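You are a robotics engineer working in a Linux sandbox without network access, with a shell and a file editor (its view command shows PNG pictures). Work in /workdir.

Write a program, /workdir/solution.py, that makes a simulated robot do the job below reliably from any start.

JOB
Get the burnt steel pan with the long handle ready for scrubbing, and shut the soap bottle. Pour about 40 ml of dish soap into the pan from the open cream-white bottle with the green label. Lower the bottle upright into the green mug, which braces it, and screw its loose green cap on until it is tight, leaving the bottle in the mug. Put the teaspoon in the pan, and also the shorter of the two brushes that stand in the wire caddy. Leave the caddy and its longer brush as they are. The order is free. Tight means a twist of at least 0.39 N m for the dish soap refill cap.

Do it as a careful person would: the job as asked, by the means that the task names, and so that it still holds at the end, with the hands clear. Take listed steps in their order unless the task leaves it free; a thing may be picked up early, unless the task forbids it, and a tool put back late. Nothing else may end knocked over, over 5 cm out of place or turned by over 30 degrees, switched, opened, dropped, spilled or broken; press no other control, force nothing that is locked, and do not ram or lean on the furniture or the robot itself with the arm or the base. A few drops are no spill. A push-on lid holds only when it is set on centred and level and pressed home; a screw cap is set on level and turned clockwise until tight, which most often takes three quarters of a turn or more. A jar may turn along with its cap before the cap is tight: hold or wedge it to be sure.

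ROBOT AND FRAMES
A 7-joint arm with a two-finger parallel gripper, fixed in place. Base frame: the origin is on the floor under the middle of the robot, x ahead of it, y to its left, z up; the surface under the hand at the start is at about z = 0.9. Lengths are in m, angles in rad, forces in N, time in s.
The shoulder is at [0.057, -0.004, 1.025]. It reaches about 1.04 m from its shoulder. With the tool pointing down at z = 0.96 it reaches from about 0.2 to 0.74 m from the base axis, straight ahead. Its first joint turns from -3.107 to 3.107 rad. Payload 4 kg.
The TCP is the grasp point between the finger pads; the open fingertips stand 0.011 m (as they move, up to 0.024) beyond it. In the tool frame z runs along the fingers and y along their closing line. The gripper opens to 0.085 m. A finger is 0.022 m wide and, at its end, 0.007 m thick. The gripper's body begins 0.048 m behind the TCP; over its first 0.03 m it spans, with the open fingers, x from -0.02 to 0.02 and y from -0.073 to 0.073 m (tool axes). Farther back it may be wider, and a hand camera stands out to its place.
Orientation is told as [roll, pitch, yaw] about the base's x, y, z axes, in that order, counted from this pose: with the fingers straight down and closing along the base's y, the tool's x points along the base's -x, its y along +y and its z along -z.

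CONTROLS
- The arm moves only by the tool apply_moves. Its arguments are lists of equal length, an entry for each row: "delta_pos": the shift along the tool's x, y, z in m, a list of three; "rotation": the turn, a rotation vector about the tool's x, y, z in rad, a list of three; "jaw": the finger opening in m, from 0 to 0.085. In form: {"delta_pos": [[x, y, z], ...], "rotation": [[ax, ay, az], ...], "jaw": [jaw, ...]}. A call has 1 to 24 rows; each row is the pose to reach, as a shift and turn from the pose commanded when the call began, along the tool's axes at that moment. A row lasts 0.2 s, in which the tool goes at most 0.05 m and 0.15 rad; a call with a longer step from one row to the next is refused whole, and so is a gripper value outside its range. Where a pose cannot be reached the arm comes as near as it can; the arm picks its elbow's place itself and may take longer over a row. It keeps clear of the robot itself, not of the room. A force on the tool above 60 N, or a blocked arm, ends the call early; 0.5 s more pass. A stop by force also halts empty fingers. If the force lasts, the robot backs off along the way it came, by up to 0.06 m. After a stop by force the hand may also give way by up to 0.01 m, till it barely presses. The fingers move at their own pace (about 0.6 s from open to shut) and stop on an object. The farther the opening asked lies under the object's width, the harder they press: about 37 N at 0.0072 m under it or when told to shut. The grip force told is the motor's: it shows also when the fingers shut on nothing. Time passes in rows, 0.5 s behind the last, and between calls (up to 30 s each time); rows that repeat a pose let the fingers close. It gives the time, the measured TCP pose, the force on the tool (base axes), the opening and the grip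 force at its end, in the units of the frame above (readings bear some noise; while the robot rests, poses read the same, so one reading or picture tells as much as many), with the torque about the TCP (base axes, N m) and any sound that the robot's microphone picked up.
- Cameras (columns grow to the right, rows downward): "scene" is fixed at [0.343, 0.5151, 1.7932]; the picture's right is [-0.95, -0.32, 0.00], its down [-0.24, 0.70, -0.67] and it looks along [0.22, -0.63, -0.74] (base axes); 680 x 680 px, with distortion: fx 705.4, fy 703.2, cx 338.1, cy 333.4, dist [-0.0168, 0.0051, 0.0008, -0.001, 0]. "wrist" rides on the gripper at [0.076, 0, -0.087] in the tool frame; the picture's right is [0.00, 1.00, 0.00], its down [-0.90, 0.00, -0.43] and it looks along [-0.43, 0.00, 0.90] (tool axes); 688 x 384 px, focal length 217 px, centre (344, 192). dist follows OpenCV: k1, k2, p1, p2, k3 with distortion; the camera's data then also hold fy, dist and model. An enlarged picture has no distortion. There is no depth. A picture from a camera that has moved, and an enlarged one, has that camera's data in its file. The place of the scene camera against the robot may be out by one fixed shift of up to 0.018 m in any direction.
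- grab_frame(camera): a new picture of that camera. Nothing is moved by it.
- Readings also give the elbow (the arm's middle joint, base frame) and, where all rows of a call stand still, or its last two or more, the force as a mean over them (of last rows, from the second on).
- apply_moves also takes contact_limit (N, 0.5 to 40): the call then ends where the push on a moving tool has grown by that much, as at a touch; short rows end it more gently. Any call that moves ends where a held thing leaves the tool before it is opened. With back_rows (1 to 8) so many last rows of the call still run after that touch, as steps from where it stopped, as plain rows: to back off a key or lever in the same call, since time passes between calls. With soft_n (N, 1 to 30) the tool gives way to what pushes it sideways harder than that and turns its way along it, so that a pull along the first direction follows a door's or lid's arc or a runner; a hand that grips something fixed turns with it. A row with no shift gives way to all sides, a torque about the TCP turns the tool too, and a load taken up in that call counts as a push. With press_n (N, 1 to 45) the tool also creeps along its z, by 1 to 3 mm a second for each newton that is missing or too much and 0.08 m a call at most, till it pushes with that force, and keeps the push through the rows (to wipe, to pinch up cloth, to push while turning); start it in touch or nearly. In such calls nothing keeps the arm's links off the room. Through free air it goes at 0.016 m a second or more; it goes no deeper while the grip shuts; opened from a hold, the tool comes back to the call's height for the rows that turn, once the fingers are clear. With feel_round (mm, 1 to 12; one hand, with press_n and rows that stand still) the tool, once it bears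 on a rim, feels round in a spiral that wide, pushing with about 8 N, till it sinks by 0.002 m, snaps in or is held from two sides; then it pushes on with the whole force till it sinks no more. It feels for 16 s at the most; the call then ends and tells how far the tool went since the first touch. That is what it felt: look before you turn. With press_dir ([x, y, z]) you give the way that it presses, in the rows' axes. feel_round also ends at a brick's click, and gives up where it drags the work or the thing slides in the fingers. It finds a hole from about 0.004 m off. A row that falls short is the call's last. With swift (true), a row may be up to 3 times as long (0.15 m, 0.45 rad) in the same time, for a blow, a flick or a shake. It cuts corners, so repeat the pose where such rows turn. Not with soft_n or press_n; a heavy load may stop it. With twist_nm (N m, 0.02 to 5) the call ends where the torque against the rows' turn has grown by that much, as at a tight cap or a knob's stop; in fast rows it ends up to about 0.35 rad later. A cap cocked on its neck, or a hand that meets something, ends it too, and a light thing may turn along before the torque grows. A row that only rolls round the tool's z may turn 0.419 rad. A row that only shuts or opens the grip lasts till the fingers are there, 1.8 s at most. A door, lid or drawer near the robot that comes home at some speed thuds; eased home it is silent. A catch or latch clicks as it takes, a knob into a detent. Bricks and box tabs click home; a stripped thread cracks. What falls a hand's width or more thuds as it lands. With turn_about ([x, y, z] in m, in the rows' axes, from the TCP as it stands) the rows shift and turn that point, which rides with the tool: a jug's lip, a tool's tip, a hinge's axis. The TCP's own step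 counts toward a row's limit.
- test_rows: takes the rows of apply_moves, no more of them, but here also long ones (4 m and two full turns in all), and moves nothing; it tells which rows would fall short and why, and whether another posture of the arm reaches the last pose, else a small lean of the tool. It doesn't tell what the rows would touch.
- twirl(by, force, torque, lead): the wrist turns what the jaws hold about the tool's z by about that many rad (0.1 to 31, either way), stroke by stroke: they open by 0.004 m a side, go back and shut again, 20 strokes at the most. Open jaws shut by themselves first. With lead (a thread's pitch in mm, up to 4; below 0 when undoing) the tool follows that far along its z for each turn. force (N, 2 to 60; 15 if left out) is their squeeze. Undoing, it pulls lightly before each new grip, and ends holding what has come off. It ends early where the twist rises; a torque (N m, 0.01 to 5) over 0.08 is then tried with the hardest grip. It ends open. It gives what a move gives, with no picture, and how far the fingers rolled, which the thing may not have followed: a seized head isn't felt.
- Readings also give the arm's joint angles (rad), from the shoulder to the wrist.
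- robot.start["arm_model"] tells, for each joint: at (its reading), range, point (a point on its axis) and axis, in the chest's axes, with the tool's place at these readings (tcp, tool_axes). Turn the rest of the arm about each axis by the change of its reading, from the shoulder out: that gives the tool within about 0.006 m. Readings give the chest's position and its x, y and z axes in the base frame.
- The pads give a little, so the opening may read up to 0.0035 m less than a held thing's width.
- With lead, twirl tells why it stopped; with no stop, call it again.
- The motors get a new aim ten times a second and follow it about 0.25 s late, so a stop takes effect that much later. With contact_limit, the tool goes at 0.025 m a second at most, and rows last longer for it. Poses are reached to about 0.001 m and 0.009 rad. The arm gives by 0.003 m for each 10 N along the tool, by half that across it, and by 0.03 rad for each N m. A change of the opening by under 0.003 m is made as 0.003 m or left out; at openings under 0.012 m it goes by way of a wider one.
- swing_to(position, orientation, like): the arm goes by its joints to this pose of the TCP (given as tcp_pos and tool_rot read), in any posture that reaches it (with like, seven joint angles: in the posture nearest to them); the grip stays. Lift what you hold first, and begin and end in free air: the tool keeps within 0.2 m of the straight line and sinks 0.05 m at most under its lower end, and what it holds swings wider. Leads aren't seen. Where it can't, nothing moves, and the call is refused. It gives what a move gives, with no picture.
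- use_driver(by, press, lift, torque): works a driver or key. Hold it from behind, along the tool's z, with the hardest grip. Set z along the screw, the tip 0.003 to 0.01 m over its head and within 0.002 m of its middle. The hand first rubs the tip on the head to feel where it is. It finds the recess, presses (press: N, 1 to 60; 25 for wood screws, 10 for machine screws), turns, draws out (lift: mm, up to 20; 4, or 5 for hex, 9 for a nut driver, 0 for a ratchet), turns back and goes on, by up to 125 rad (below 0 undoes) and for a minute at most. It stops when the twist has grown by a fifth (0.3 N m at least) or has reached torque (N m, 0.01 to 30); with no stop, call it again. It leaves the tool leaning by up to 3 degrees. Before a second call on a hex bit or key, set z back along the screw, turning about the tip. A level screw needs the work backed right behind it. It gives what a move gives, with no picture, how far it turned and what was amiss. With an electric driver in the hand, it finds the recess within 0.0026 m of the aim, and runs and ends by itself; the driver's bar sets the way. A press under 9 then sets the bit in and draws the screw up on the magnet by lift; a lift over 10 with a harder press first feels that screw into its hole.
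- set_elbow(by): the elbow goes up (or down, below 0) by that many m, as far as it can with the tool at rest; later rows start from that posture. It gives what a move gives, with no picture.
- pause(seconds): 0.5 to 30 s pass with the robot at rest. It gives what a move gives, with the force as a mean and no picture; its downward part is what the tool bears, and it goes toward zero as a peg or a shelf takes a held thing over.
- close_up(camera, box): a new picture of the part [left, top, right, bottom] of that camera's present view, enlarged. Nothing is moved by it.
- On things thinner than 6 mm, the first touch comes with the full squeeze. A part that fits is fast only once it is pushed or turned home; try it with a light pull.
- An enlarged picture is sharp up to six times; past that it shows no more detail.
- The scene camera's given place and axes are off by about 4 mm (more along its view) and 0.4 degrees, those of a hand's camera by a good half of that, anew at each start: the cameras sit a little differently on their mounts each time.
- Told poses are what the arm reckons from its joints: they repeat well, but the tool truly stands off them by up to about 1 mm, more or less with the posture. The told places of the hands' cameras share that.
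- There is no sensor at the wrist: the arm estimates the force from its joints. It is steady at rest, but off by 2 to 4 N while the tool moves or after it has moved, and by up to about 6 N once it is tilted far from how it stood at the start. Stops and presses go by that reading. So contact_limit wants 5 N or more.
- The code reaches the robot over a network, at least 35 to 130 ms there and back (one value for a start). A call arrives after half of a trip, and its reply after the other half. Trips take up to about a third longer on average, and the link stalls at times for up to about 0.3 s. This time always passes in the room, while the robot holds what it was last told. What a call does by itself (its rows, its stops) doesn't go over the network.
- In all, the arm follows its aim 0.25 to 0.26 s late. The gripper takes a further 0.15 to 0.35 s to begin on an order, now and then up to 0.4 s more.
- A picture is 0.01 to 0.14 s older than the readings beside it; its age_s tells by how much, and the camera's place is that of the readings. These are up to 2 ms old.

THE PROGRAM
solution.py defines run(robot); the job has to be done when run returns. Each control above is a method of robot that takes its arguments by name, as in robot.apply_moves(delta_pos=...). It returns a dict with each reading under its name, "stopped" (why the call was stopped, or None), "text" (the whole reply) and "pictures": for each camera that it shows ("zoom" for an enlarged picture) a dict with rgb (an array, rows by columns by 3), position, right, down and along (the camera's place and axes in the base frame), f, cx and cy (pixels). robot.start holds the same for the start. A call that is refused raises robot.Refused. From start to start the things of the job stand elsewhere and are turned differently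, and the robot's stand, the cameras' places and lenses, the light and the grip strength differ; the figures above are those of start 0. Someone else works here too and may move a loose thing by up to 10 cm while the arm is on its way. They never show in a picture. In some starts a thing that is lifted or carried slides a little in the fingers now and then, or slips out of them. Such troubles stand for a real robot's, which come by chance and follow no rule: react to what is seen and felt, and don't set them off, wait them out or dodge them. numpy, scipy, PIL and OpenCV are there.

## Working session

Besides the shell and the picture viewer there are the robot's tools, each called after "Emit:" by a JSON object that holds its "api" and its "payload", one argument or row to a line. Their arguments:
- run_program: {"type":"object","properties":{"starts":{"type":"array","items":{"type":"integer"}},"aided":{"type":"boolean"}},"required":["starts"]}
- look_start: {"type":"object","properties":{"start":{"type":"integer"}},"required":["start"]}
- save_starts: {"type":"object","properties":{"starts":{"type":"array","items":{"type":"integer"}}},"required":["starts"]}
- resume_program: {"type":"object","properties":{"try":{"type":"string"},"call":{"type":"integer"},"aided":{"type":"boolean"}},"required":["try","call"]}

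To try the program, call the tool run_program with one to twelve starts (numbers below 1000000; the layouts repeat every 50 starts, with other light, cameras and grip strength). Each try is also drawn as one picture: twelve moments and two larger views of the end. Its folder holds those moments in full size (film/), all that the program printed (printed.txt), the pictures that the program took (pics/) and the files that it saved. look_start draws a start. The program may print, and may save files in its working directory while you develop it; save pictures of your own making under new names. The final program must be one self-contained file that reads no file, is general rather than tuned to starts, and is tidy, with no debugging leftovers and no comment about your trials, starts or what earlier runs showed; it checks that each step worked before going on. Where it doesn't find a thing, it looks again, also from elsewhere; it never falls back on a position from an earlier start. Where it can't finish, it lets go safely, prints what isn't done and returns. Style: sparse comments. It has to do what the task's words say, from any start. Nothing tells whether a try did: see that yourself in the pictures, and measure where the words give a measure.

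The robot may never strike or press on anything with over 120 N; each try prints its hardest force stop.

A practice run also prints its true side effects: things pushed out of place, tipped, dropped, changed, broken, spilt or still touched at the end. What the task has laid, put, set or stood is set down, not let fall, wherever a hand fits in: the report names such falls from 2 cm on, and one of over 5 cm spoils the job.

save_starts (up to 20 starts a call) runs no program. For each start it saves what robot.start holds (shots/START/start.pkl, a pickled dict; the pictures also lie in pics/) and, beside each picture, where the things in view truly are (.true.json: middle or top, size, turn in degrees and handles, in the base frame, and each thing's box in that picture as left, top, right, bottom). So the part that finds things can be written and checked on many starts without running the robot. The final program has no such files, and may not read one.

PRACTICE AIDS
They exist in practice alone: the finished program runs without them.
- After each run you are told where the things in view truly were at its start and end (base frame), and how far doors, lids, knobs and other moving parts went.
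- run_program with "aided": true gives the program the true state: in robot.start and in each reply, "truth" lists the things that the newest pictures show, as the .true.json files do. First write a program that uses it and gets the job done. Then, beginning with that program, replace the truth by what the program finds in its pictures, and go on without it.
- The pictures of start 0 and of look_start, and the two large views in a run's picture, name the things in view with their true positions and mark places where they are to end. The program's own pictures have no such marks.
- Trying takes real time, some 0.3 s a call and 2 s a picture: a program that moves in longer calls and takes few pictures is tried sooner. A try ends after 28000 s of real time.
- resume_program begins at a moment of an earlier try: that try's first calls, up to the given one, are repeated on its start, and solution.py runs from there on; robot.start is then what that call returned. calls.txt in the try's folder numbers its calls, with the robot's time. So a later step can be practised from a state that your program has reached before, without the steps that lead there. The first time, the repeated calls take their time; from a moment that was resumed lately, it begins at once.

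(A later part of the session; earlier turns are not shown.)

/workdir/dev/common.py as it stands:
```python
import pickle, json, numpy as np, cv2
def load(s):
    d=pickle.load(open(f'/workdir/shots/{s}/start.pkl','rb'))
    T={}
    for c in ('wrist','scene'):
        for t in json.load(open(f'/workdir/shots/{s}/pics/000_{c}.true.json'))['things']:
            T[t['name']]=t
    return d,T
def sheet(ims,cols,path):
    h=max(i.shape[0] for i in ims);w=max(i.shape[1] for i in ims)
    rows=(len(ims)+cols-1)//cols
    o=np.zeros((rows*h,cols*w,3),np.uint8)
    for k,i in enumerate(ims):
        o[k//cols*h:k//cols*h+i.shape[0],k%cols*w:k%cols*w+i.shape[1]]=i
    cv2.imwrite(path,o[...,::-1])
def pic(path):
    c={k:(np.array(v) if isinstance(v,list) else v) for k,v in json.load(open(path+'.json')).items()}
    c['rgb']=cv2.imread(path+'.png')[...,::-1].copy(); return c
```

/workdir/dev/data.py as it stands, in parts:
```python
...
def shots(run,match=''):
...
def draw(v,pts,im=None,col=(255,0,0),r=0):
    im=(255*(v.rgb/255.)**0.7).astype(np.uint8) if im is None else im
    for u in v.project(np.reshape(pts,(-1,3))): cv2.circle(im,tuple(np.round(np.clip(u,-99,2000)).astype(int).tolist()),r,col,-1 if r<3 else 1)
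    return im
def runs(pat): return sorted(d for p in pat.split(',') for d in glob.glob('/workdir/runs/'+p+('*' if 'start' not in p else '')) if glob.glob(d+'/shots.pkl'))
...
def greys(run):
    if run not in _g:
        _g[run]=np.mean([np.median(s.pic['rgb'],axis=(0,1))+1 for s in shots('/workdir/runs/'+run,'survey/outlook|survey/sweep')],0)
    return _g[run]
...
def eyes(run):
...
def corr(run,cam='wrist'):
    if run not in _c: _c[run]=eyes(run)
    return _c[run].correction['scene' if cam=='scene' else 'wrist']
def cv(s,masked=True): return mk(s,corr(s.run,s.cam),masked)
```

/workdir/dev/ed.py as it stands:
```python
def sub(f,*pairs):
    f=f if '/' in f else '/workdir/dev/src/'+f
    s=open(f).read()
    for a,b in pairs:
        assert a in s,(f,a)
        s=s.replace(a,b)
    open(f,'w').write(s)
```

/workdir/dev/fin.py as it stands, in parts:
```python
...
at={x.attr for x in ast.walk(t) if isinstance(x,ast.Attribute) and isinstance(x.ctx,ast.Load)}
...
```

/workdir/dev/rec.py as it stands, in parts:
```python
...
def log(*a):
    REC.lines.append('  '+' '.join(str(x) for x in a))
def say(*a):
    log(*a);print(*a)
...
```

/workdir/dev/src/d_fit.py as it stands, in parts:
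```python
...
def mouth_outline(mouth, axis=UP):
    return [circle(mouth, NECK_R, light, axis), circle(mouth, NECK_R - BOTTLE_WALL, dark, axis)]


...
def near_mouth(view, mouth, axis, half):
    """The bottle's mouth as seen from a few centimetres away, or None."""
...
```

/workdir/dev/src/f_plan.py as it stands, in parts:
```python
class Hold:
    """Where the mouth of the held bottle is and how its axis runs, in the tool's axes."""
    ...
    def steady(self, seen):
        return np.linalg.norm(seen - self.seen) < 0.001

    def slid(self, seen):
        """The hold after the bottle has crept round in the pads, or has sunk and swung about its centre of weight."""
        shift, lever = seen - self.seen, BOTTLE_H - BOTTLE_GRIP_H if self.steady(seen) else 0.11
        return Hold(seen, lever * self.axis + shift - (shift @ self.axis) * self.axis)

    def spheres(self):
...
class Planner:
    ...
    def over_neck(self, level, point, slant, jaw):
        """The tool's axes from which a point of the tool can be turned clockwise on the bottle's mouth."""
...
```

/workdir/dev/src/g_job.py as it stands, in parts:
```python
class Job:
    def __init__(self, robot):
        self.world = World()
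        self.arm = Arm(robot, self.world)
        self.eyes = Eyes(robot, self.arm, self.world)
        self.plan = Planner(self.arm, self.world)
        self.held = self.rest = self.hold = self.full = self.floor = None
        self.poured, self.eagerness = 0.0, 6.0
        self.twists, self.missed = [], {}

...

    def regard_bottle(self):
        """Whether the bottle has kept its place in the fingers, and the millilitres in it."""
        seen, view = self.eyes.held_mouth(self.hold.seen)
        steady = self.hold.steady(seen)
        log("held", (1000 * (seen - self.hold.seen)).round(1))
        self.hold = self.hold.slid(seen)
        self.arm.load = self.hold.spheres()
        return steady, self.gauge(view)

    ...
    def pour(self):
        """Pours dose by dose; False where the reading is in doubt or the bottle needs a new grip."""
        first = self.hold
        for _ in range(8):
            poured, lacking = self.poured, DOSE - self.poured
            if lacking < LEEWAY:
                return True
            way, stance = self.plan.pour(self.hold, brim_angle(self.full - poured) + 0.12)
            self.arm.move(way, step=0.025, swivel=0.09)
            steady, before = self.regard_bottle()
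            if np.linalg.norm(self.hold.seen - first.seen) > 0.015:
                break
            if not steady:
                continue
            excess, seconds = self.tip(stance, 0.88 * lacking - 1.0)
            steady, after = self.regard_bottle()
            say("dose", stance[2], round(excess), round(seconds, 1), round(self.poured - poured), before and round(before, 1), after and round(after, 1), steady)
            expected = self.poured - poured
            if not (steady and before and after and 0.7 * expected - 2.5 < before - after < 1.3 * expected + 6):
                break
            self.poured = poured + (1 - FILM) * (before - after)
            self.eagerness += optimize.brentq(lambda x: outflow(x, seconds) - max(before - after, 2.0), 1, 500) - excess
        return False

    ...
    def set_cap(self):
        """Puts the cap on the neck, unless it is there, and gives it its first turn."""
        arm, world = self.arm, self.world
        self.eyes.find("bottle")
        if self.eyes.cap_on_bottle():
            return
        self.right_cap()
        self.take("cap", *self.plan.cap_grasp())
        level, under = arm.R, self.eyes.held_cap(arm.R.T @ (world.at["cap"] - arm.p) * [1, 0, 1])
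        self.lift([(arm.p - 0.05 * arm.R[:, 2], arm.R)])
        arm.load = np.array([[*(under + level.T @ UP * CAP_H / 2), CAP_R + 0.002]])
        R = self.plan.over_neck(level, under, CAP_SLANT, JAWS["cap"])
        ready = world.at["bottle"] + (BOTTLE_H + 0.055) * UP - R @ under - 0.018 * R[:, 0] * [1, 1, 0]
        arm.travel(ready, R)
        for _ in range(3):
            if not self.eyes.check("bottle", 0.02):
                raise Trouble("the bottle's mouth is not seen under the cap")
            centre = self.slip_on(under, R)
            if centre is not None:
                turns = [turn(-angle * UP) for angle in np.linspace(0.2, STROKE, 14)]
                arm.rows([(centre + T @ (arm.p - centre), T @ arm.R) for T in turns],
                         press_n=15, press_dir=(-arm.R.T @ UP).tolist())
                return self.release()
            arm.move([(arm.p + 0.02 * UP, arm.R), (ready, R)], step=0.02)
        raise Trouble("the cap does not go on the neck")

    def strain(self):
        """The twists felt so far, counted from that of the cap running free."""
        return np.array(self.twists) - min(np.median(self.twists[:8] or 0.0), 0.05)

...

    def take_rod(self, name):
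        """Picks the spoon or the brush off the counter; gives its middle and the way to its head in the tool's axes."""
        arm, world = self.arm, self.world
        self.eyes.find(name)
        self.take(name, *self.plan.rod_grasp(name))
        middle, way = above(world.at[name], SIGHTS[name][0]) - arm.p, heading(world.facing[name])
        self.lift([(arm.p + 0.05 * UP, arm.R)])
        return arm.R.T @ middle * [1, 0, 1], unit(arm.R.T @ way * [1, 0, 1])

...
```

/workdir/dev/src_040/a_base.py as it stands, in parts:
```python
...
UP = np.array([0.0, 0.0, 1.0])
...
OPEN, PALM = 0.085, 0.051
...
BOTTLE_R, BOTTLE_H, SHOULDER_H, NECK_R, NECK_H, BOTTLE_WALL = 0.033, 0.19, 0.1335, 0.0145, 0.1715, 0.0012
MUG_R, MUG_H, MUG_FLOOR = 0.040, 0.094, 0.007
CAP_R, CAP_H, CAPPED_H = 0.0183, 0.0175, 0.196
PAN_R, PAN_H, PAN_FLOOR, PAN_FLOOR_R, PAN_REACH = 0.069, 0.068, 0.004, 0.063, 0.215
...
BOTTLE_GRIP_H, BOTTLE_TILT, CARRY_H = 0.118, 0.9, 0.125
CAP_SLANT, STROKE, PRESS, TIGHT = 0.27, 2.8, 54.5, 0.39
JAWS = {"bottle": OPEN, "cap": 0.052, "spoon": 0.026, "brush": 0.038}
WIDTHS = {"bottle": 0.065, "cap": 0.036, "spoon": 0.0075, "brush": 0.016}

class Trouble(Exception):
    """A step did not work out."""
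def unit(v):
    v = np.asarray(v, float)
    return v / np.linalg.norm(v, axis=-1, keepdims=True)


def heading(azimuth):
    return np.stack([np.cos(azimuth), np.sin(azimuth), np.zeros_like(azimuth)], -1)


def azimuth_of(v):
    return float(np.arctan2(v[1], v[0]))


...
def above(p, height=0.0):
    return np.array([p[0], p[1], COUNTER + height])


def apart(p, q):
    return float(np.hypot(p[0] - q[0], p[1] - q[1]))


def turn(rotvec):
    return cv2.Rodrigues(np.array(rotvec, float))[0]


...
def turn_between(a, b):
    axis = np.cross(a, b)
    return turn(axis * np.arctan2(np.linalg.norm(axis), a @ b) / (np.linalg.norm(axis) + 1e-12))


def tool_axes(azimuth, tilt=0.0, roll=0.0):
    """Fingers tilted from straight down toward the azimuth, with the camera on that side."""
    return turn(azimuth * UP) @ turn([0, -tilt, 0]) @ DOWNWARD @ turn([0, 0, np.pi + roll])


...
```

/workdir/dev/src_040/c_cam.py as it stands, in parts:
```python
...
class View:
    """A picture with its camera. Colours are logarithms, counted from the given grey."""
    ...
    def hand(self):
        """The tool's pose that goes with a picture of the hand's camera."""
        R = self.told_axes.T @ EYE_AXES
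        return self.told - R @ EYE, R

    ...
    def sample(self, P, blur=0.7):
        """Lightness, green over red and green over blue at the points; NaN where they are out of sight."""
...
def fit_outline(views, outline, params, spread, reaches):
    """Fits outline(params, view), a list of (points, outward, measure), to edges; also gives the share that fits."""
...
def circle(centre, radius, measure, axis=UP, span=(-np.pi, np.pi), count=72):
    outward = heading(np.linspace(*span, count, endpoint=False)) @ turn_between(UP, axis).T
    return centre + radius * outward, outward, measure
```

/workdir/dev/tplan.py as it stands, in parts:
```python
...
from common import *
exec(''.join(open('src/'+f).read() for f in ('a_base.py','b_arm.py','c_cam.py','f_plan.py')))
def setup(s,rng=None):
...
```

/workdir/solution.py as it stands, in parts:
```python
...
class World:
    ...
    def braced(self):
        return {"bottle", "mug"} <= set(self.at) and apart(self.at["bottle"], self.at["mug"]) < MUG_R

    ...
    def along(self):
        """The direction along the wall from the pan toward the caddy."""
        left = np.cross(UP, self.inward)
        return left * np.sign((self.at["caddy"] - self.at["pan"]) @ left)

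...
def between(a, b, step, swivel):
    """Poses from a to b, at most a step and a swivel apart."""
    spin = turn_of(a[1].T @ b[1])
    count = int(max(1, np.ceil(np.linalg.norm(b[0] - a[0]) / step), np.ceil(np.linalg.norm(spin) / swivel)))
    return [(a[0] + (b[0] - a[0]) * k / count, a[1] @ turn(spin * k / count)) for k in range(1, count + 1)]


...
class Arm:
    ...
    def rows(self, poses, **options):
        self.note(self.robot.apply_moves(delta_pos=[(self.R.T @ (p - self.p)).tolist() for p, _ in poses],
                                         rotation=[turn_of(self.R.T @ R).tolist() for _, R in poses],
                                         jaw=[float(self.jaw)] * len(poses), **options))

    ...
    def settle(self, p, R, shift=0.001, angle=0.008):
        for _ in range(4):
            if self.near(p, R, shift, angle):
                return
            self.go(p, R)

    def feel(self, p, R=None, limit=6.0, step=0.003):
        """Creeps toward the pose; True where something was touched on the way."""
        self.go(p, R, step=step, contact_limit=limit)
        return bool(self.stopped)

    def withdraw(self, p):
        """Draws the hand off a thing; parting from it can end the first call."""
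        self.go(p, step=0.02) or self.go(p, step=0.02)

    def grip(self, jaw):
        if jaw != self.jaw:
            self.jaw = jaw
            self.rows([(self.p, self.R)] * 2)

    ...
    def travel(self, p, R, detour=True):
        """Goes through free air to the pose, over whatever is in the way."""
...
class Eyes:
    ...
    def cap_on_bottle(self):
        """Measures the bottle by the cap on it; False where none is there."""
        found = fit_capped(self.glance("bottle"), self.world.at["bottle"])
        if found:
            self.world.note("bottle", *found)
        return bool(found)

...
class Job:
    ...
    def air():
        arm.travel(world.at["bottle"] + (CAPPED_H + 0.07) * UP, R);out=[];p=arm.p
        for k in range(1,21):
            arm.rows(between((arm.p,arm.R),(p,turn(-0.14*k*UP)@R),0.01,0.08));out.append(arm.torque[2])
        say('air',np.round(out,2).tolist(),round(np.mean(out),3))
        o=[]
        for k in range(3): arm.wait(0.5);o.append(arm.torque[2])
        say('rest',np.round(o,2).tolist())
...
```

View /workdir/view/a.png

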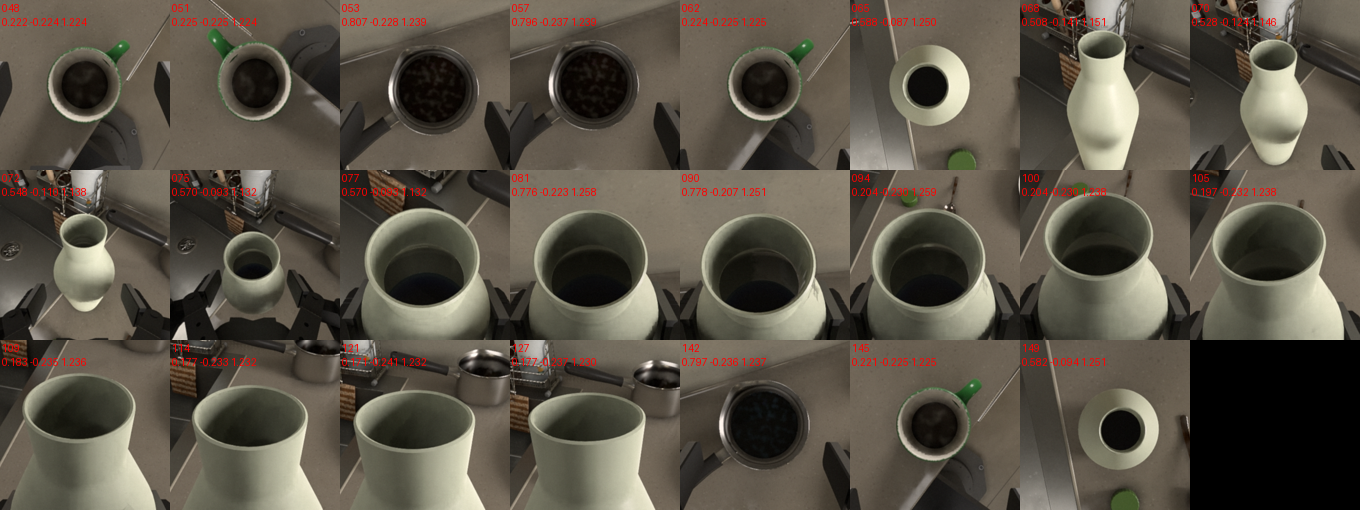

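```bash
cd /workdir/dev; cat data.py; cat tlev.py | head -30
```

```text
import glob,sys,time
from common import *
exec(''.join(open(f).read() for f in sorted(glob.glob('/workdir/dev/src/[a-g]_*.py'))))
exec(open('/workdir/dev/stub.py').read().split('def locate_all')[0])
class Shot: pass
def shots(run,match=''):
    run=glob.glob('/workdir/runs/'+run)[0] if not run.startswith('/') else run
    S,start=pickle.load(open(run+'/shots.pkl','rb'))
    class Rb: pass
    Rb.start=start;W=World();a=Arm(Rb,W)
    F=sorted(glob.glob(run+'/pics/*.png'))[-len(S):]
    for s,f in zip(S,F):
        assert s['cam'] in f
        if not __import__('re').search(match,s['tag']): continue
        o=Shot();o.__dict__.update(s);o.run=run.split('/')[-1]
        a.note(dict(start,**{k:s[k] for k in ('tcp_pos','tool_rot','joint angles','gripper_width')}))
        o.p,o.R,o.q,o.arm=a.p,a.R,a.q,a;o.cover=a.body(a.p,a.R,a.q)
        o.pic=pic(f[:-4]);o.file=f;o.at,o.facing,o.inward=true_world(s['T'])
        yield o
def draw(v,pts,im=None,col=(255,0,0),r=0):
    im=(255*(v.rgb/255.)**0.7).astype(np.uint8) if im is None else im
    for u in v.project(np.reshape(pts,(-1,3))): cv2.circle(im,tuple(np.round(np.clip(u,-99,2000)).astype(int).tolist()),r,col,-1 if r<3 else 1)
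    return im
def runs(pat): return sorted(d for p in pat.split(',') for d in glob.glob('/workdir/runs/'+p+('*' if 'start' not in p else '')) if glob.glob(d+'/shots.pkl'))
_g={}
def greys(run):
    if run not in _g:
        _g[run]=np.mean([np.median(s.pic['rgb'],axis=(0,1))+1 for s in shots('/workdir/runs/'+run,'survey/outlook|survey/sweep')],0)
    return _g[run]
def mk(s,corr=None,masked=True):
    v=View(s.pic,None if s.cam=='scene' else greys(s.run),corr)
    if not masked: return v
    if s.cam=='scene': v.hide(s.cover)
    else:
        sp=np.zeros((0,4))
        if 0.06<s.gripper_width<0.07: sp=placed(Hold((BOTTLE_H-BOTTLE_GRIP_H)*Hold.SQUARE,Hold.SQUARE).spheres(),s.p,s.R)
        v.hide(sp,[b@s.R.T+s.p for b in hand_blocks(s.gripper_width)])
    return v
LOG=[]
def log(*a): LOG.append(a)
say=log
_c={}
def eyes(run):
    E=Eyes.__new__(Eyes);E.planes=[];E.correction={};E.rims=[];r='/workdir/runs/'+run
    for s in list(shots(r,'calibrate/glance'))[-3:]:
        v=mk(s);E.rims.append(Sighting(v,above(fit_mug(v,s.at['mug'],0)[0],MUG_H)))
    E.recalibrate();E.first=E.correction['wrist']
    for s in list(shots(r,'held_mouth'))[:1]:
        v=mk(s,E.first,False);m=s.at['bottle']+BOTTLE_H*UP;g=Sighting(v,near_mouth(v,m,UP,0.008));E.recalibrate((g,m,UP,0.0007),(g,s.p,s.R[:,1],0.0005))
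    s=next(shots(r,'survey/frame'));E.world=World();E.world.at=s.at;E.align_scene(mk(s))
    return E
def corr(run,cam='wrist'):
    if run not in _c: _c[run]=eyes(run)
    return _c[run].correction['scene' if cam=='scene' else 'wrist']
def cv(s,masked=True): return mk(s,corr(s.run,s.cam),masked)
from data import *
for r in runs(sys.argv[1]):
    prev=None
    for o in shots(r,'held_bottle'):
        v=View(o.pic,np.array([90,86,78.]));Q=tool_axes(0,0.9)@o.R.T
        two=prev is not None and prev[0]==o.n-1 and o.pic['f']>prev[1].focal[0]*1.2
        vs=[prev[1],v] if two else [v];prev=(o.n,v)
        ax0=o.R@Hold.SQUARE;t0=time.time()
        m=near_mouth(vs[0],o.p+0.072*ax0,ax0,0.018)
        if m is None: print('none');continue
        if two: m=near_mouth(v,m,ax0,0.002)
        t1=time.time()
        m2,ax=m,unit(ax0+(m-o.p-0.072*ax0-0.0015*heading(azimuth_of(o.R[:,2])))*[1,1,0]/0.105);t2=time.time()
        lv=[soap_level(v,m,ax0),soap_level(v,m2,ax)]
        two or print(o.run[9:],o.n,(1000*Q@(m2-o.p)).round(1),(Q@ax)[:2].round(3),'cen',(1000*Q@(m2-0.095*ax-o.T['bottle']['centre'])).round(1),[l and round(millilitres(l)) for l in lv],round(t1-t0,1),round(t2-t1,1))
```

```bash
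cd /workdir/dev; export OMP_NUM_THREADS=1; cat > tax0.py <<'EOF'
from data import *
D=[]
for r in runs('032,036,037,040,043'):
    seen=None;L=[]
    for o in shots(r,'held_mouth'):
        v=cv(o,False);p,R=v.hand();g='gripped' in o.tag
        m=near_mouth(v,o.at['bottle']+BOTTLE_H*UP if g else p+R@seen,UP,0.012)
        if m is None: continue
        seen=R.T@(m-p)
        D.append(dict(run=o.run,n=o.n,g=g,file=o.file,corr=corr(o.run),grey=greys(o.run),seen=seen,T=o.T['bottle']))
pickle.dump(D,open('ax.pkl','wb'));print(len(D))
EOF
time python3 tax0.py 2>&1 | tail -3; python3 -c "
import pickle
from PIL import Image
D=pickle.load(open('ax.pkl','rb'));print(D[-1]['file'])
out=Image.new('RGB',(1376,384))
for i,f in enumerate((D[-1]['file'],'/workdir/runs/042_start571/pics/105_zoom.png')): out.paste(Image.open(f),(688*i,0))
out.save('../view/a.png')"
```

```text
282
/workdir/runs/043_start571/pics/182_zoom.png
real	2m5.653s
user	1m55.434s
sys	0m12.071s
```

View /workdir/view/a.png

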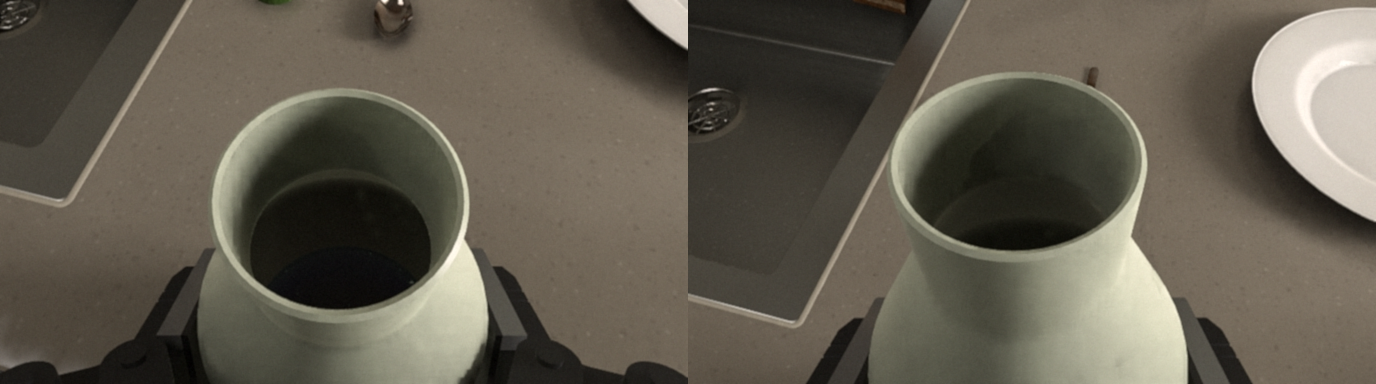

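```bash
cd /workdir/dev; export OMP_NUM_THREADS=1; cat > tax.py <<'EOF'
from data import *
D=pickle.load(open('ax.pkl','rb'))
def lean(v,m,side,parts,reaches=(0.001,0.0006,0.0004,0.0003)):
    x,sh=fit_outline([v],lambda x,_:mouth_outline(x[:3],turn(x[3]*side)@UP)[parts],[*m,0],[0.002]*3+[0.1],reaches)
    return x[:3],turn(x[3]*side)@UP,x[3],sh
O=[]
for d in D:
    v=View(pic(d['file'][:-4]),d['grey'],d['corr']);p,R=v.hand();m=p+R@d['seen'];f=heading(azimuth_of(R[:,2]));c=np.array(d['T']['centre'])
    h=Hold(d['seen'],R.T@UP) if d['g'] else h.slid(d['seen'])
    row=[d['g'],(m-0.095*R@h.axis-c)@f*1000]
    for parts in (slice(0,2),slice(1,2),slice(0,1)):
        m2,ax,a,sh=lean(v,m,R[:,1],parts);row+=[a*190,(m2-0.095*ax-c)@f*1000,sh]
    if d['g']: g=np.array(row);s0=d['seen']
    O.append(row+[np.linalg.norm(d['seen']-s0)*1000]+list((np.array(row)-g)[[1,3,6,9]]))
O=np.array(O);np.save('ax.npy',O);np.set_printoptions(precision=2,suppress=True,linewidth=170)
print('g old | both: foot cen share | inner | outer | slide | rel old both inner outer')
for n,k in (('gripped',O[:,0]>0),('steady',(O[:,0]==0)&(O[:,11]<1.5)),('slid',O[:,11]>=1.5)):
    print(n,k.sum());print(O[k].mean(0));print(O[k].std(0));print(np.abs(O[k]).max(0))
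EOF
time python3 tax.py
```

```text
g old | both: foot cen share | inner | outer | slide | rel old both inner outer
gripped 60
[ 1.    0.27 -1.72 -0.59  0.9  -5.79 -2.78  0.87 -1.59 -0.54  0.86  0.    0.    0.    0.    0.  ]
[0.   0.74 1.81 1.12 0.07 5.16 2.65 0.13 2.63 1.55 0.08 0.   0.   0.   0.   0.  ]
[ 1.    2.73  6.19  4.01  0.98 13.19  7.01  1.    6.72  4.2   0.96  0.    0.    0.    0.    0.  ]
steady 147
[ 0.    0.35 -2.68 -1.07  0.76 -8.04 -4.07  0.78 -2.66 -0.96  0.77  0.31  0.06 -0.29 -1.03 -0.37]
[0.   0.72 3.45 1.84 0.18 5.08 2.47 0.1  3.24 1.74 0.07 0.33 0.59 1.95 3.31 1.95]
[ 0.    1.84 11.92  5.64  0.96 14.    7.34  1.   11.4   5.65  0.93  1.45  1.62  6.29 10.56  7.23]
slid 75
[ 0.    0.87 -2.15 -2.12  0.72 -4.8  -3.59  0.79  0.7  -0.67  0.77  7.79  0.65 -1.92  0.03 -0.27]
[ 0.    1.58 11.61  4.57  0.21 13.84  6.06  0.14  8.91  4.62  0.13  4.39  1.53  5.17  5.73  4.92]
[ 0.    5.9  60.8  24.16  0.99 36.59 16.32  1.   30.68 13.42  1.   21.41  6.27 25.84 20.65 15.29]
real	1m3.270s
user	1m2.597s
sys	0m0.555s
```

```bash
cd /workdir/dev; export OMP_NUM_THREADS=1; cat > tax.py <<'EOF'
from data import *
D=pickle.load(open('ax.pkl','rb'))
def lean(v,m,side,count=72):
    sight=turn_between(UP,unit(m-v.position))
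    def pose(x): return m+sight@(x[:3]*[0.0003,0.0003,0.001]),turn(0.04*x[3]*side)@UP
    def blur(x,gap):
        c,ax=pose(x)
        radii=np.add.outer([NECK_R,NECK_R-BOTTLE_WALL],[-gap,gap])
        L=v.sample(c+radii[...,None,None]*circle(0,1,None,ax,count=count)[0],1.0)[0]
        return -np.nan_to_num(np.arcsinh(np.abs(L[:,0]-L[:,1])/0.1)).mean()
    def best(x,gap): return optimize.minimize(blur,x,(gap,),method='Nelder-Mead',options=dict(initial_simplex=x+np.eye(5,4),xatol=0.02,fatol=1e-3))
    r=min((best(np.array([0,0,0,k]),0.0004) for k in (-6,-3,0,3,6)),key=lambda r:r.fun)
    out=[]
    for gap in (0.0003,0.0002,0.00012):
        r=best(r.x,gap);out.append((*pose(r.x),0.04*r.x[3],-r.fun))
    return out
O=[]
for d in D:
    v=View(pic(d['file'][:-4]),d['grey'],d['corr']);p,R=v.hand();m=p+R@d['seen'];f=heading(azimuth_of(R[:,2]));c=np.array(d['T']['centre'])
    h=Hold(d['seen'],R.T@UP) if d['g'] else h.slid(d['seen'])
    row=[d['g'],(m-0.095*R@h.axis-c)@f*1000]
    for m2,ax,a,sh in lean(v,m,R[:,1]): row+=[a*190,(m2-0.095*ax-c)@f*1000,sh]
    if d['g']: g=np.array(row);s0=d['seen']
    O.append(row+[np.linalg.norm(d['seen']-s0)*1000]+list((np.array(row)-g)[[1,3,6,9]]))
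O=np.array(O);np.save('ax.npy',O);np.set_printoptions(precision=2,suppress=True,linewidth=170)
for n,k in (('gripped',O[:,0]>0),('steady',(O[:,0]==0)&(O[:,11]<1.5)),('slid',O[:,11]>=1.5)):
    print(n,k.sum());print(O[k].mean(0));print(O[k].std(0));print(np.abs(O[k]).max(0))
EOF
time python3 tax.py
```

```text
gripped 60
[ 1.    0.27 -2.31 -0.76  2.17 -1.81 -0.61  2.01 -2.18 -0.8   1.7   0.    0.    0.    0.    0.  ]
[0.   0.74 2.93 1.61 0.09 1.73 1.1  0.1  2.09 1.24 0.11 0.   0.   0.   0.   0.  ]
[ 1.    2.73 11.3   5.86  2.31  5.44  3.63  2.15  6.08  3.7   1.85  0.    0.    0.    0.    0.  ]
steady 147
[ 0.    0.35 -3.46 -1.17  2.03 -0.68  0.04  1.82 -0.26  0.25  1.51  0.31  0.06 -0.27  0.84  1.29]
[0.   0.72 4.84 2.67 0.09 4.6  2.72 0.11 5.78 3.27 0.13 0.33 0.59 2.97 2.7  3.27]
[ 0.    1.84 12.78  6.22  2.36 15.47  8.46  2.18 18.22  9.99  1.86  1.45  1.62  7.32  8.45 10.19]
slid 75
[ 0.    0.87 -2.97 -2.37  2.05 -2.17 -2.    1.83 -2.2  -2.01  1.51  7.79  0.65 -1.76 -1.76 -1.76]
[ 0.    1.58 11.5   5.52  0.18 10.6   5.05  0.2  11.47  5.36  0.19  4.39  1.53  6.47  5.57  5.88]
[ 0.    5.9  53.88 23.1   2.43 46.5  22.68  2.27 54.04 29.92  1.93 21.41  6.27 26.71 24.81 27.92]
real	1m6.727s
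user	1m6.077s
sys	0m0.536s
```

```bash
cd /workdir/dev; export OMP_NUM_THREADS=1; cat > /tmp/v.py <<'EOF'
exec(open('tax.py').read().split('O=[]')[0])
O=np.load('ax.npy');k=np.flatnonzero((O[:,0]==0)&(O[:,11]<1.5));k=k[np.argsort(O[k,6])];k2=np.argsort(-np.abs(O[:,6]))
ims=[]
for i in (k[0],k[-1],k[-9],k2[0]):
    d=D[i];v=View(pic(d['file'][:-4]),d['grey'],d['corr']);p,R=v.hand();m=p+R@d['seen']
    m2,ax,a,s=lean(v,m,R[:,1])[1];print(d['run'],d['n'],a,s,d['T']['tilt'],v.focal)
    im=draw(v,np.vstack([o[0][::2] for o in mouth_outline(m2,ax)]));ims.append(im[:,160:530])
cv2.imwrite('../view/a.png',np.hstack(ims)[...,::-1])
EOF
PYTHONPATH=. python3 /tmp/v.py
```

```text
Traceback (most recent call last):
  File "/tmp/v.py", line 1, in <module>
    exec(open('tax.py').read().split('O=[]')[0])
    ~~~~^^^^^^^^^^^^^^^^^^^^^^^^^^^^^^^^^^^^^^^^
  File "<string>", line 1, in <module>
  File "/workdir/dev/data.py", line 2, in <module>
    from common import *
  File "/workdir/dev/common.py", line 1, in <module>
    import pickle, json, numpy as np, cv2
ModuleNotFoundError: No module named 'cv2'
```

View /workdir/view/a.png

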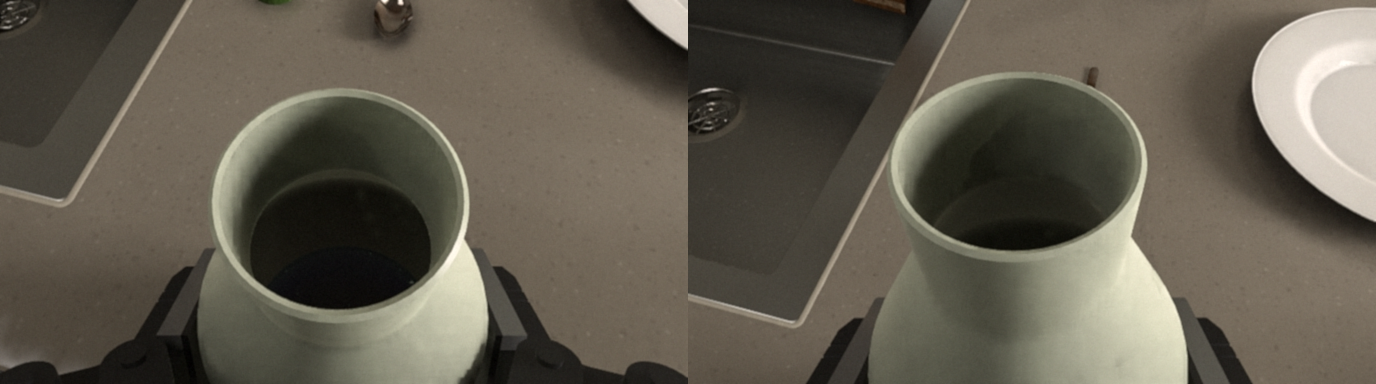

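```bash
cd /workdir/dev; export OMP_NUM_THREADS=1; cp /tmp/v.py v.py; python3 v.py
```

```text
040_start443 63 -0.01601846630556944 1.787240743637085 1 [441.3 441.3]
036_start231 77 0.08140733946686461 1.7118104696273804 0 [427.7 427.7]
043_start567 101 0.03732020879524998 1.716513752937317 0 [439. 439.]
032_start113 88 -0.20034437183101397 1.028170108795166 3 [468.6 468.6]
```

View /workdir/view/a.png

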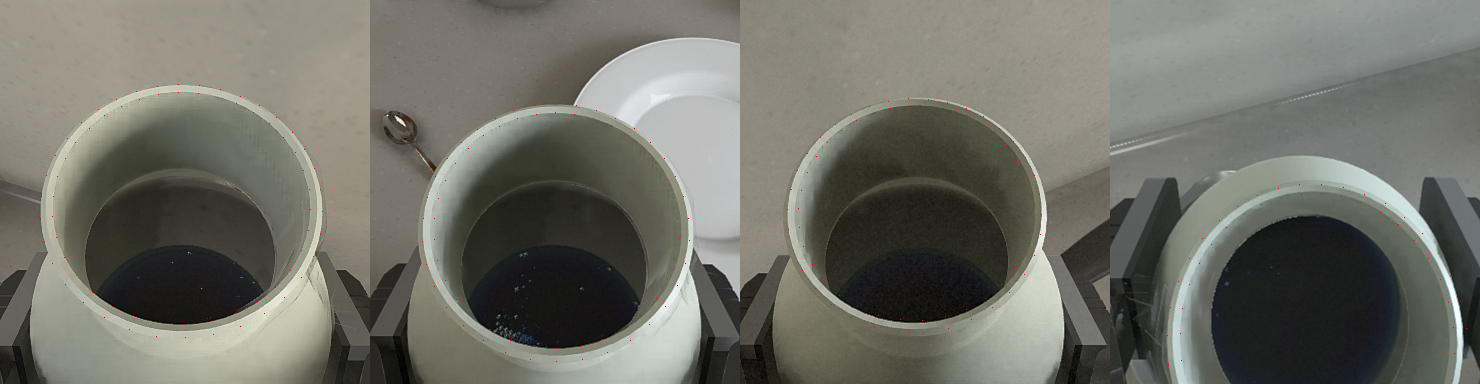

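```bash
cd /workdir/dev; export OMP_NUM_THREADS=1; for f in ../runs/0[234]*/log.txt; do n=$(grep "^  foot" $f | tr -d '[]' | awk '$4>0.93' | wc -l); [ $n -gt 0 ] && echo $f $n && grep "^  held \[\|^  foot" $f | tail -$((2*n+3)) | tr '\n' ' ' && echo; done; cat ../runs/0[34]*/log.txt | grep -c "^  foot"; cat > v.py <<'EOF'
from data import *
D=pickle.load(open('ax.pkl','rb'));S=Hold.SQUARE;A=np.array([-S[2],0,S[0]]);o=[]
for a,b in zip(D,D[1:]):
    if b['g']: continue
    s=b['seen']-a['seen']
    if np.linalg.norm(s)>0.001:
        c=[]
        for d in (a,b):
            v=View(pic(d['file'][:-4]),d['grey'],d['corr']);p,R=v.hand();c.append(R.T@(d['T']['centre']-p))
        o.append([s@S,s@A,(c[1]-c[0])@S,(c[1]-c[0])@A])
o=np.array(o)*1000;print('mouth along, across; centre along, across');print(' | '.join('%.1f %.1f; %.1f %.1f'%tuple(r) for r in o[np.argsort(o[:,1])]))
k=np.linalg.lstsq(o[:,:2],o[:,3],rcond=None)[0];print(k,(o[:,:2]@k-o[:,3]).std())
r='043_start571';seen=D[-1]['seen']*0+0.072*S
for n in (77,81,90,94,100,105,108,114,121,127):
    f=glob.glob('/workdir/runs/042_start571/pics/%03d_zoom.png'%n) or glob.glob('/workdir/runs/042_start571/pics/%03d_zoom.png'%(n+1))
    v=View(pic(f[0][:-4]),greys(r),corr(r));p,R=v.hand();m=near_mouth(v,p+R@seen,UP,0.012);s=R.T@(m-p)-seen;seen=seen+s;print(n,(1000*np.array([s@S,s@A,s[1]])).round(1))
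EOF
python3 v.py
```

```text
../runs/025_start14/log.txt 1
  held [-0.2 -0.1 -0.2]   held [-0.2 -0.2 -0.1]   foot [ 0.3205 -0.3587  0.9891] stopped in row 5: the force on the tool changed by as much as was asked; the commanded pose now lies on the row's line, as far along as the tool got   held [ 3.7 -0.3  7.4]   foot [ 0.3234 -0.3572  0.9048] stopped in row 22: the force on the tool changed by as much as was asked; the commanded pose now lies on the row's line, as far along as the tool got 
../runs/025_start22/log.txt 1
  held [-7.8  1.  -2.4]   held [-6.3 -0.6  1.5]   foot [ 0.2953 -0.0443  0.9874] stopped in row 5: the force on the tool changed by as much as was asked; the commanded pose now lies on the row's line, as far along as the tool got   held [0.9 0.8 0.1]   foot [ 0.2981 -0.0406  0.9048] stopped in row 22: the force on the tool changed by as much as was asked; the commanded pose now lies on the row's line, as far along as the tool got 
../runs/025_start28/log.txt 1
  held [-0.2 -0.   0.1]   held [-0.  -0.1  0.1]   foot [ 0.2993 -0.2169  0.9883] stopped in row 5: the force on the tool changed by as much as was asked; the commanded pose now lies on the row's line, as far along as the tool got   held [ 0.4 -0.   1.1]   foot [ 0.3026 -0.2146  0.9047] stopped in row 22: the force on the tool changed by as much as was asked; the commanded pose now lies on the row's line, as far along as the tool got 
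../runs/032_start121/log.txt 5
  held [ 0.1 -0.2  0.2]   foot [ 0.2193 -0.2263  0.9937]   held [ 0.3 -0.2  0.1]   foot [ 0.2206 -0.2215  0.9938]   held [0.6 0.1 0.2]   foot [ 0.2241 -0.2288  0.9897]   held [ 0.9 -0.2  1.3]   foot [ 0.2302 -0.2224  0.9076]   held [-10.    0.1  -0.6]   held [ 0.4  0.3 -0.4]   held [ 0.2  0.4 -0.1]   held [ 0.3  0.6 -0.1]   foot [ 0.2232 -0.2251  0.9072] 
../runs/043_start560/log.txt 2
  held [ 0.  0. -0.]   held [-7.   0.5  2.1]   foot [ 0.262  -0.4583  0.9898]   held [ 0.4 -0.1  0.5]   foot [ 0.2653 -0.4579  0.9917]   held [ 0.2 -0.1  0.1]   foot [ 0.2576 -0.458   0.9078] 
58
mouth along, across; centre along, across
-6.5 -10.0; -6.8 -4.8 | -5.8 -8.1; -5.9 -3.9 | -5.1 -6.9; -5.6 -3.7 | -9.6 -6.7; -10.4 -1.4 | -8.6 -6.4; -8.8 0.3 | -6.9 -6.2; -7.7 0.3 | -3.9 -5.7; -4.6 -0.5 | -6.9 -5.4; -6.5 -1.6 | -5.8 -5.2; -5.6 -1.4 | -6.2 -5.2; -4.5 -1.2 | -9.4 -4.4; -10.0 -0.6 | -2.7 -4.0; -2.5 -1.5 | -5.5 -3.9; -6.7 0.6 | -3.0 -3.7; -3.1 -2.2 | -5.5 -3.6; -5.6 0.1 | -6.1 -3.2; -6.4 -0.1 | -4.1 -3.0; -3.2 -0.8 | -2.2 -2.8; -2.1 -1.8 | -5.5 -2.8; -6.4 0.2 | -6.8 -2.7; -7.3 0.5 | -2.2 -2.5; -2.5 -0.2 | -3.7 -2.4; -3.3 -0.1 | -0.4 -2.4; -0.1 -1.1 | -5.6 -2.3; -6.3 -0.9 | -2.8 -2.1; -3.0 -0.7 | -2.7 -1.9; -2.1 -1.6 | -1.0 -1.9; -0.9 -1.1 | -0.2 -1.9; -0.8 -1.0 | -4.5 -1.8; -4.7 -0.0 | -1.9 -1.7; -1.8 0.5 | -4.0 -1.7; -4.4 0.1 | -5.0 -1.6; -5.7 -0.2 | -1.6 -1.5; -1.4 -1.4 | -2.4 -1.1; -2.2 -0.1 | -0.7 -1.1; -0.7 -0.5 | -0.2 -0.9; -1.1 -0.1 | -4.1 0.5; -4.3 0.8 | -0.7 1.0; -0.6 0.8 | -0.9 2.5; 0.5 -0.3
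[-0.23584105  0.52179346] 0.8057913437141281
77 [-1.1  0.3 -0.6]
81 [ 0.2 -0.2  0.5]
90 [-0.  -1.4  0.1]
94 [-0.8  0.3 -0.4]
100 [-1.6  7.5 -0.2]
105 [-0.1  4.7  0. ]
108 [-6.2 12.1 -2.2]
114 [2.3 0.8 3.8]
121 [-1.1  4.5 -2.8]
127 [ 2.1 -0.4  2.2]
```

```bash
cd /workdir/dev; cat > e.py <<'EOF'
from ed import *
sub('a_base.py',("CAP_SLANT, STROKE, PRESS, TIGHT = 0.27, 2.8, 54.5, 0.39\n",
"CAP_SLANT, STROKE, PRESS, TIGHT = 0.27, 2.8, 54.5, 0.39\nNOTCHES = np.linspace(0, STROKE, 21)[1:]\n"),
("CAP_R, CAP_H, CAPPED_H = 0.0183, 0.0175, 0.196","CAP_R, CAP_H, CAPPED_H, CAP_PITCH = 0.0183, 0.0175, 0.196, 0.004"))
s=open('src/g_job.py').read()
a,b=s.index("    def strain(self):"),s.index("    def take_rod(self, name):")
s=s[:a]+'''    def notch(self, p, R, turned):
        """Turns the hand clockwise from the given axes; gives the twist that the arm then reads."""
        arm = self.arm
        arm.rows(between((arm.p, arm.R), (p, turn(-turned * UP) @ R), 0.01, 0.08))
        return arm.torque[2]

    def twist(self):
        """The twist on the seated cap, counted from what the arm reads for the same turns in free air."""
        return float(np.mean(self.seated) - np.mean(self.idle)) if self.seated else 0.0

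    def tight(self):
        return len(self.seated) > 5 and self.twist() > TIGHT

    def turned_enough(self):
        # A longer strain could turn the mug along.
        return self.tight() or len(self.seated) > 18

    def palm_round(self, p, R):
        """One stroke with the palm on the cap, whose push also holds the bottle fast. A seated cap sinks no more."""
        arm, heights = self.arm, []
        if arm.feel(p + 0.01 * UP, R, limit=10.0, step=0.005):
            return
        self.idle += [self.notch(p + 0.01 * UP, R, turned) for turned in NOTCHES[1::2]]
        arm.settle(p + 0.008 * UP, R)
        if not arm.feel(p - 0.008 * UP, R, step=0.002):
            return
        arm.rows([(arm.p, arm.R)] * 8, press_n=45)
        for turned in NOTCHES:
            if self.turned_enough() or arm.stopped or apart(arm.p, p) > 0.007:
                return
            shift = np.r_[0.25 * (p - arm.p)[:2], np.clip(0.00025 * (arm.force[2] - PRESS), -0.003, 0.003)]
            twist = self.notch(arm.p + shift, R, turned)
            log("twist", arm.torque, arm.force.round(1), (1000 * (arm.p - p)).round(1))
            heights = heights[-7:] + [arm.p[2]]
            sinking = len(heights) < 8 or np.polyfit(NOTCHES[:8] / (2 * np.pi), heights, 1)[0] < -0.4 * CAP_PITCH
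            if not sinking and twist - np.mean(self.idle) > TIGHT / 2:
                self.seated.append(twist)

    def cap(self):
        arm, world = self.arm, self.world
        if not world.braced():
            raise Trouble("the bottle does not stand in the mug")
        self.set_cap()
        arm.grip(OPEN)
        R = self.plan.over_neck(tool_axes(0.0), np.array([0.0, 0.0, CAPPED_H - BOTTLE_H - PALM]), 0.0, OPEN)
        for _ in range(5):
            arm.travel(world.at["bottle"] + (CAPPED_H + 0.07) * UP, R)
            if not self.eyes.cap_on_bottle():
                raise Trouble("the cap is not seen on the bottle")
            if self.turned_enough():
                break
            self.palm_round(world.at["bottle"] + (CAPPED_H - PALM) * UP, R)
            say("twists", round(np.mean(self.idle[-10:]), 2), len(self.seated), round(self.twist(), 2))
            arm.withdraw(above(arm.p, MUG_FLOOR + CAPPED_H + 0.07))
        if not self.tight():
            raise Trouble("the cap was not felt to get tight")

'''+s[b:]
open('src/g_job.py','w').write(s)
sub('g_job.py',("self.twists, self.missed = [], {}","self.idle, self.seated, self.missed = [], [], {}"),
("for angle in np.linspace(0.2, STROKE, 14)]","for angle in NOTCHES]"),
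("    def regard_bottle(self):","    def regard_bottle(self, bumped=False):"),
("self.hold.slid(seen)","self.hold.slid(seen, bumped)"),
("            self.regard_bottle()\n","            self.regard_bottle(bumped=bool(ahead or aside))\n"))
sub('f_plan.py',('''    def slid(self, seen):
        """The hold after the bottle has crept round in the pads, or has sunk and swung about its centre of weight."""
        shift, lever = seen - self.seen, BOTTLE_H - BOTTLE_GRIP_H if self.steady(seen) else 0.11
        return Hold(seen, lever * self.axis + shift - (shift @ self.axis) * self.axis)
''','''    def slid(self, seen, bumped):
        """The hold after the bottle has turned about the pads, or has slid in them and swung as it sank."""
        sunk = (self.seen - seen) @ self.axis
        across = (seen - self.seen + sunk * self.axis) * [1, 0, 1]
        swung = np.clip(0.5 * sunk / (np.linalg.norm(across) + 1e-6), 0, 1)
        lever = BOTTLE_H - BOTTLE_GRIP_H if bumped or self.steady(seen) else BOTTLE_H / (1 + swung)
        return Hold(seen, lever * self.axis + across)
'''))
EOF
python3 e.py; export OMP_NUM_THREADS=1; cat > v.py <<'EOF'
from data import *
D=pickle.load(open('ax.pkl','rb'));o=[]
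for d in D:
    v=View(pic(d['file'][:-4]),d['grey'],d['corr']);p,R=v.hand();m=p+R@d['seen'];f=heading(azimuth_of(R[:,2]))
    h=Hold(d['seen'],R.T@UP) if d['g'] else h.slid(d['seen'],False)
    if d['g']: s0=d['seen']
    if np.linalg.norm(d['seen']-s0)>0.0015: o.append((m-0.095*R@h.axis-d['T']['centre'])@f*1000)
print(np.mean(o),np.std(o),np.abs(o).max())
EOF
python3 v.py; python3 fin.py; cat src/[a-g]_*.py rec.py > ../solution.py
```

```text
0.4536678193741014 1.1445273403338756 2.874131564827668
2000 lines; longest [(125, 1230), (126, 387), (126, 1136), (126, 1255), (126, 1558), (127, 691), (127, 875), (128, 1249)]
unused local green {'lightness'}
unused local mug_green {'lightness'}
unused local tan {'lightness'}
unused local light {'over_blue', 'over_red'}
unused fn run
```

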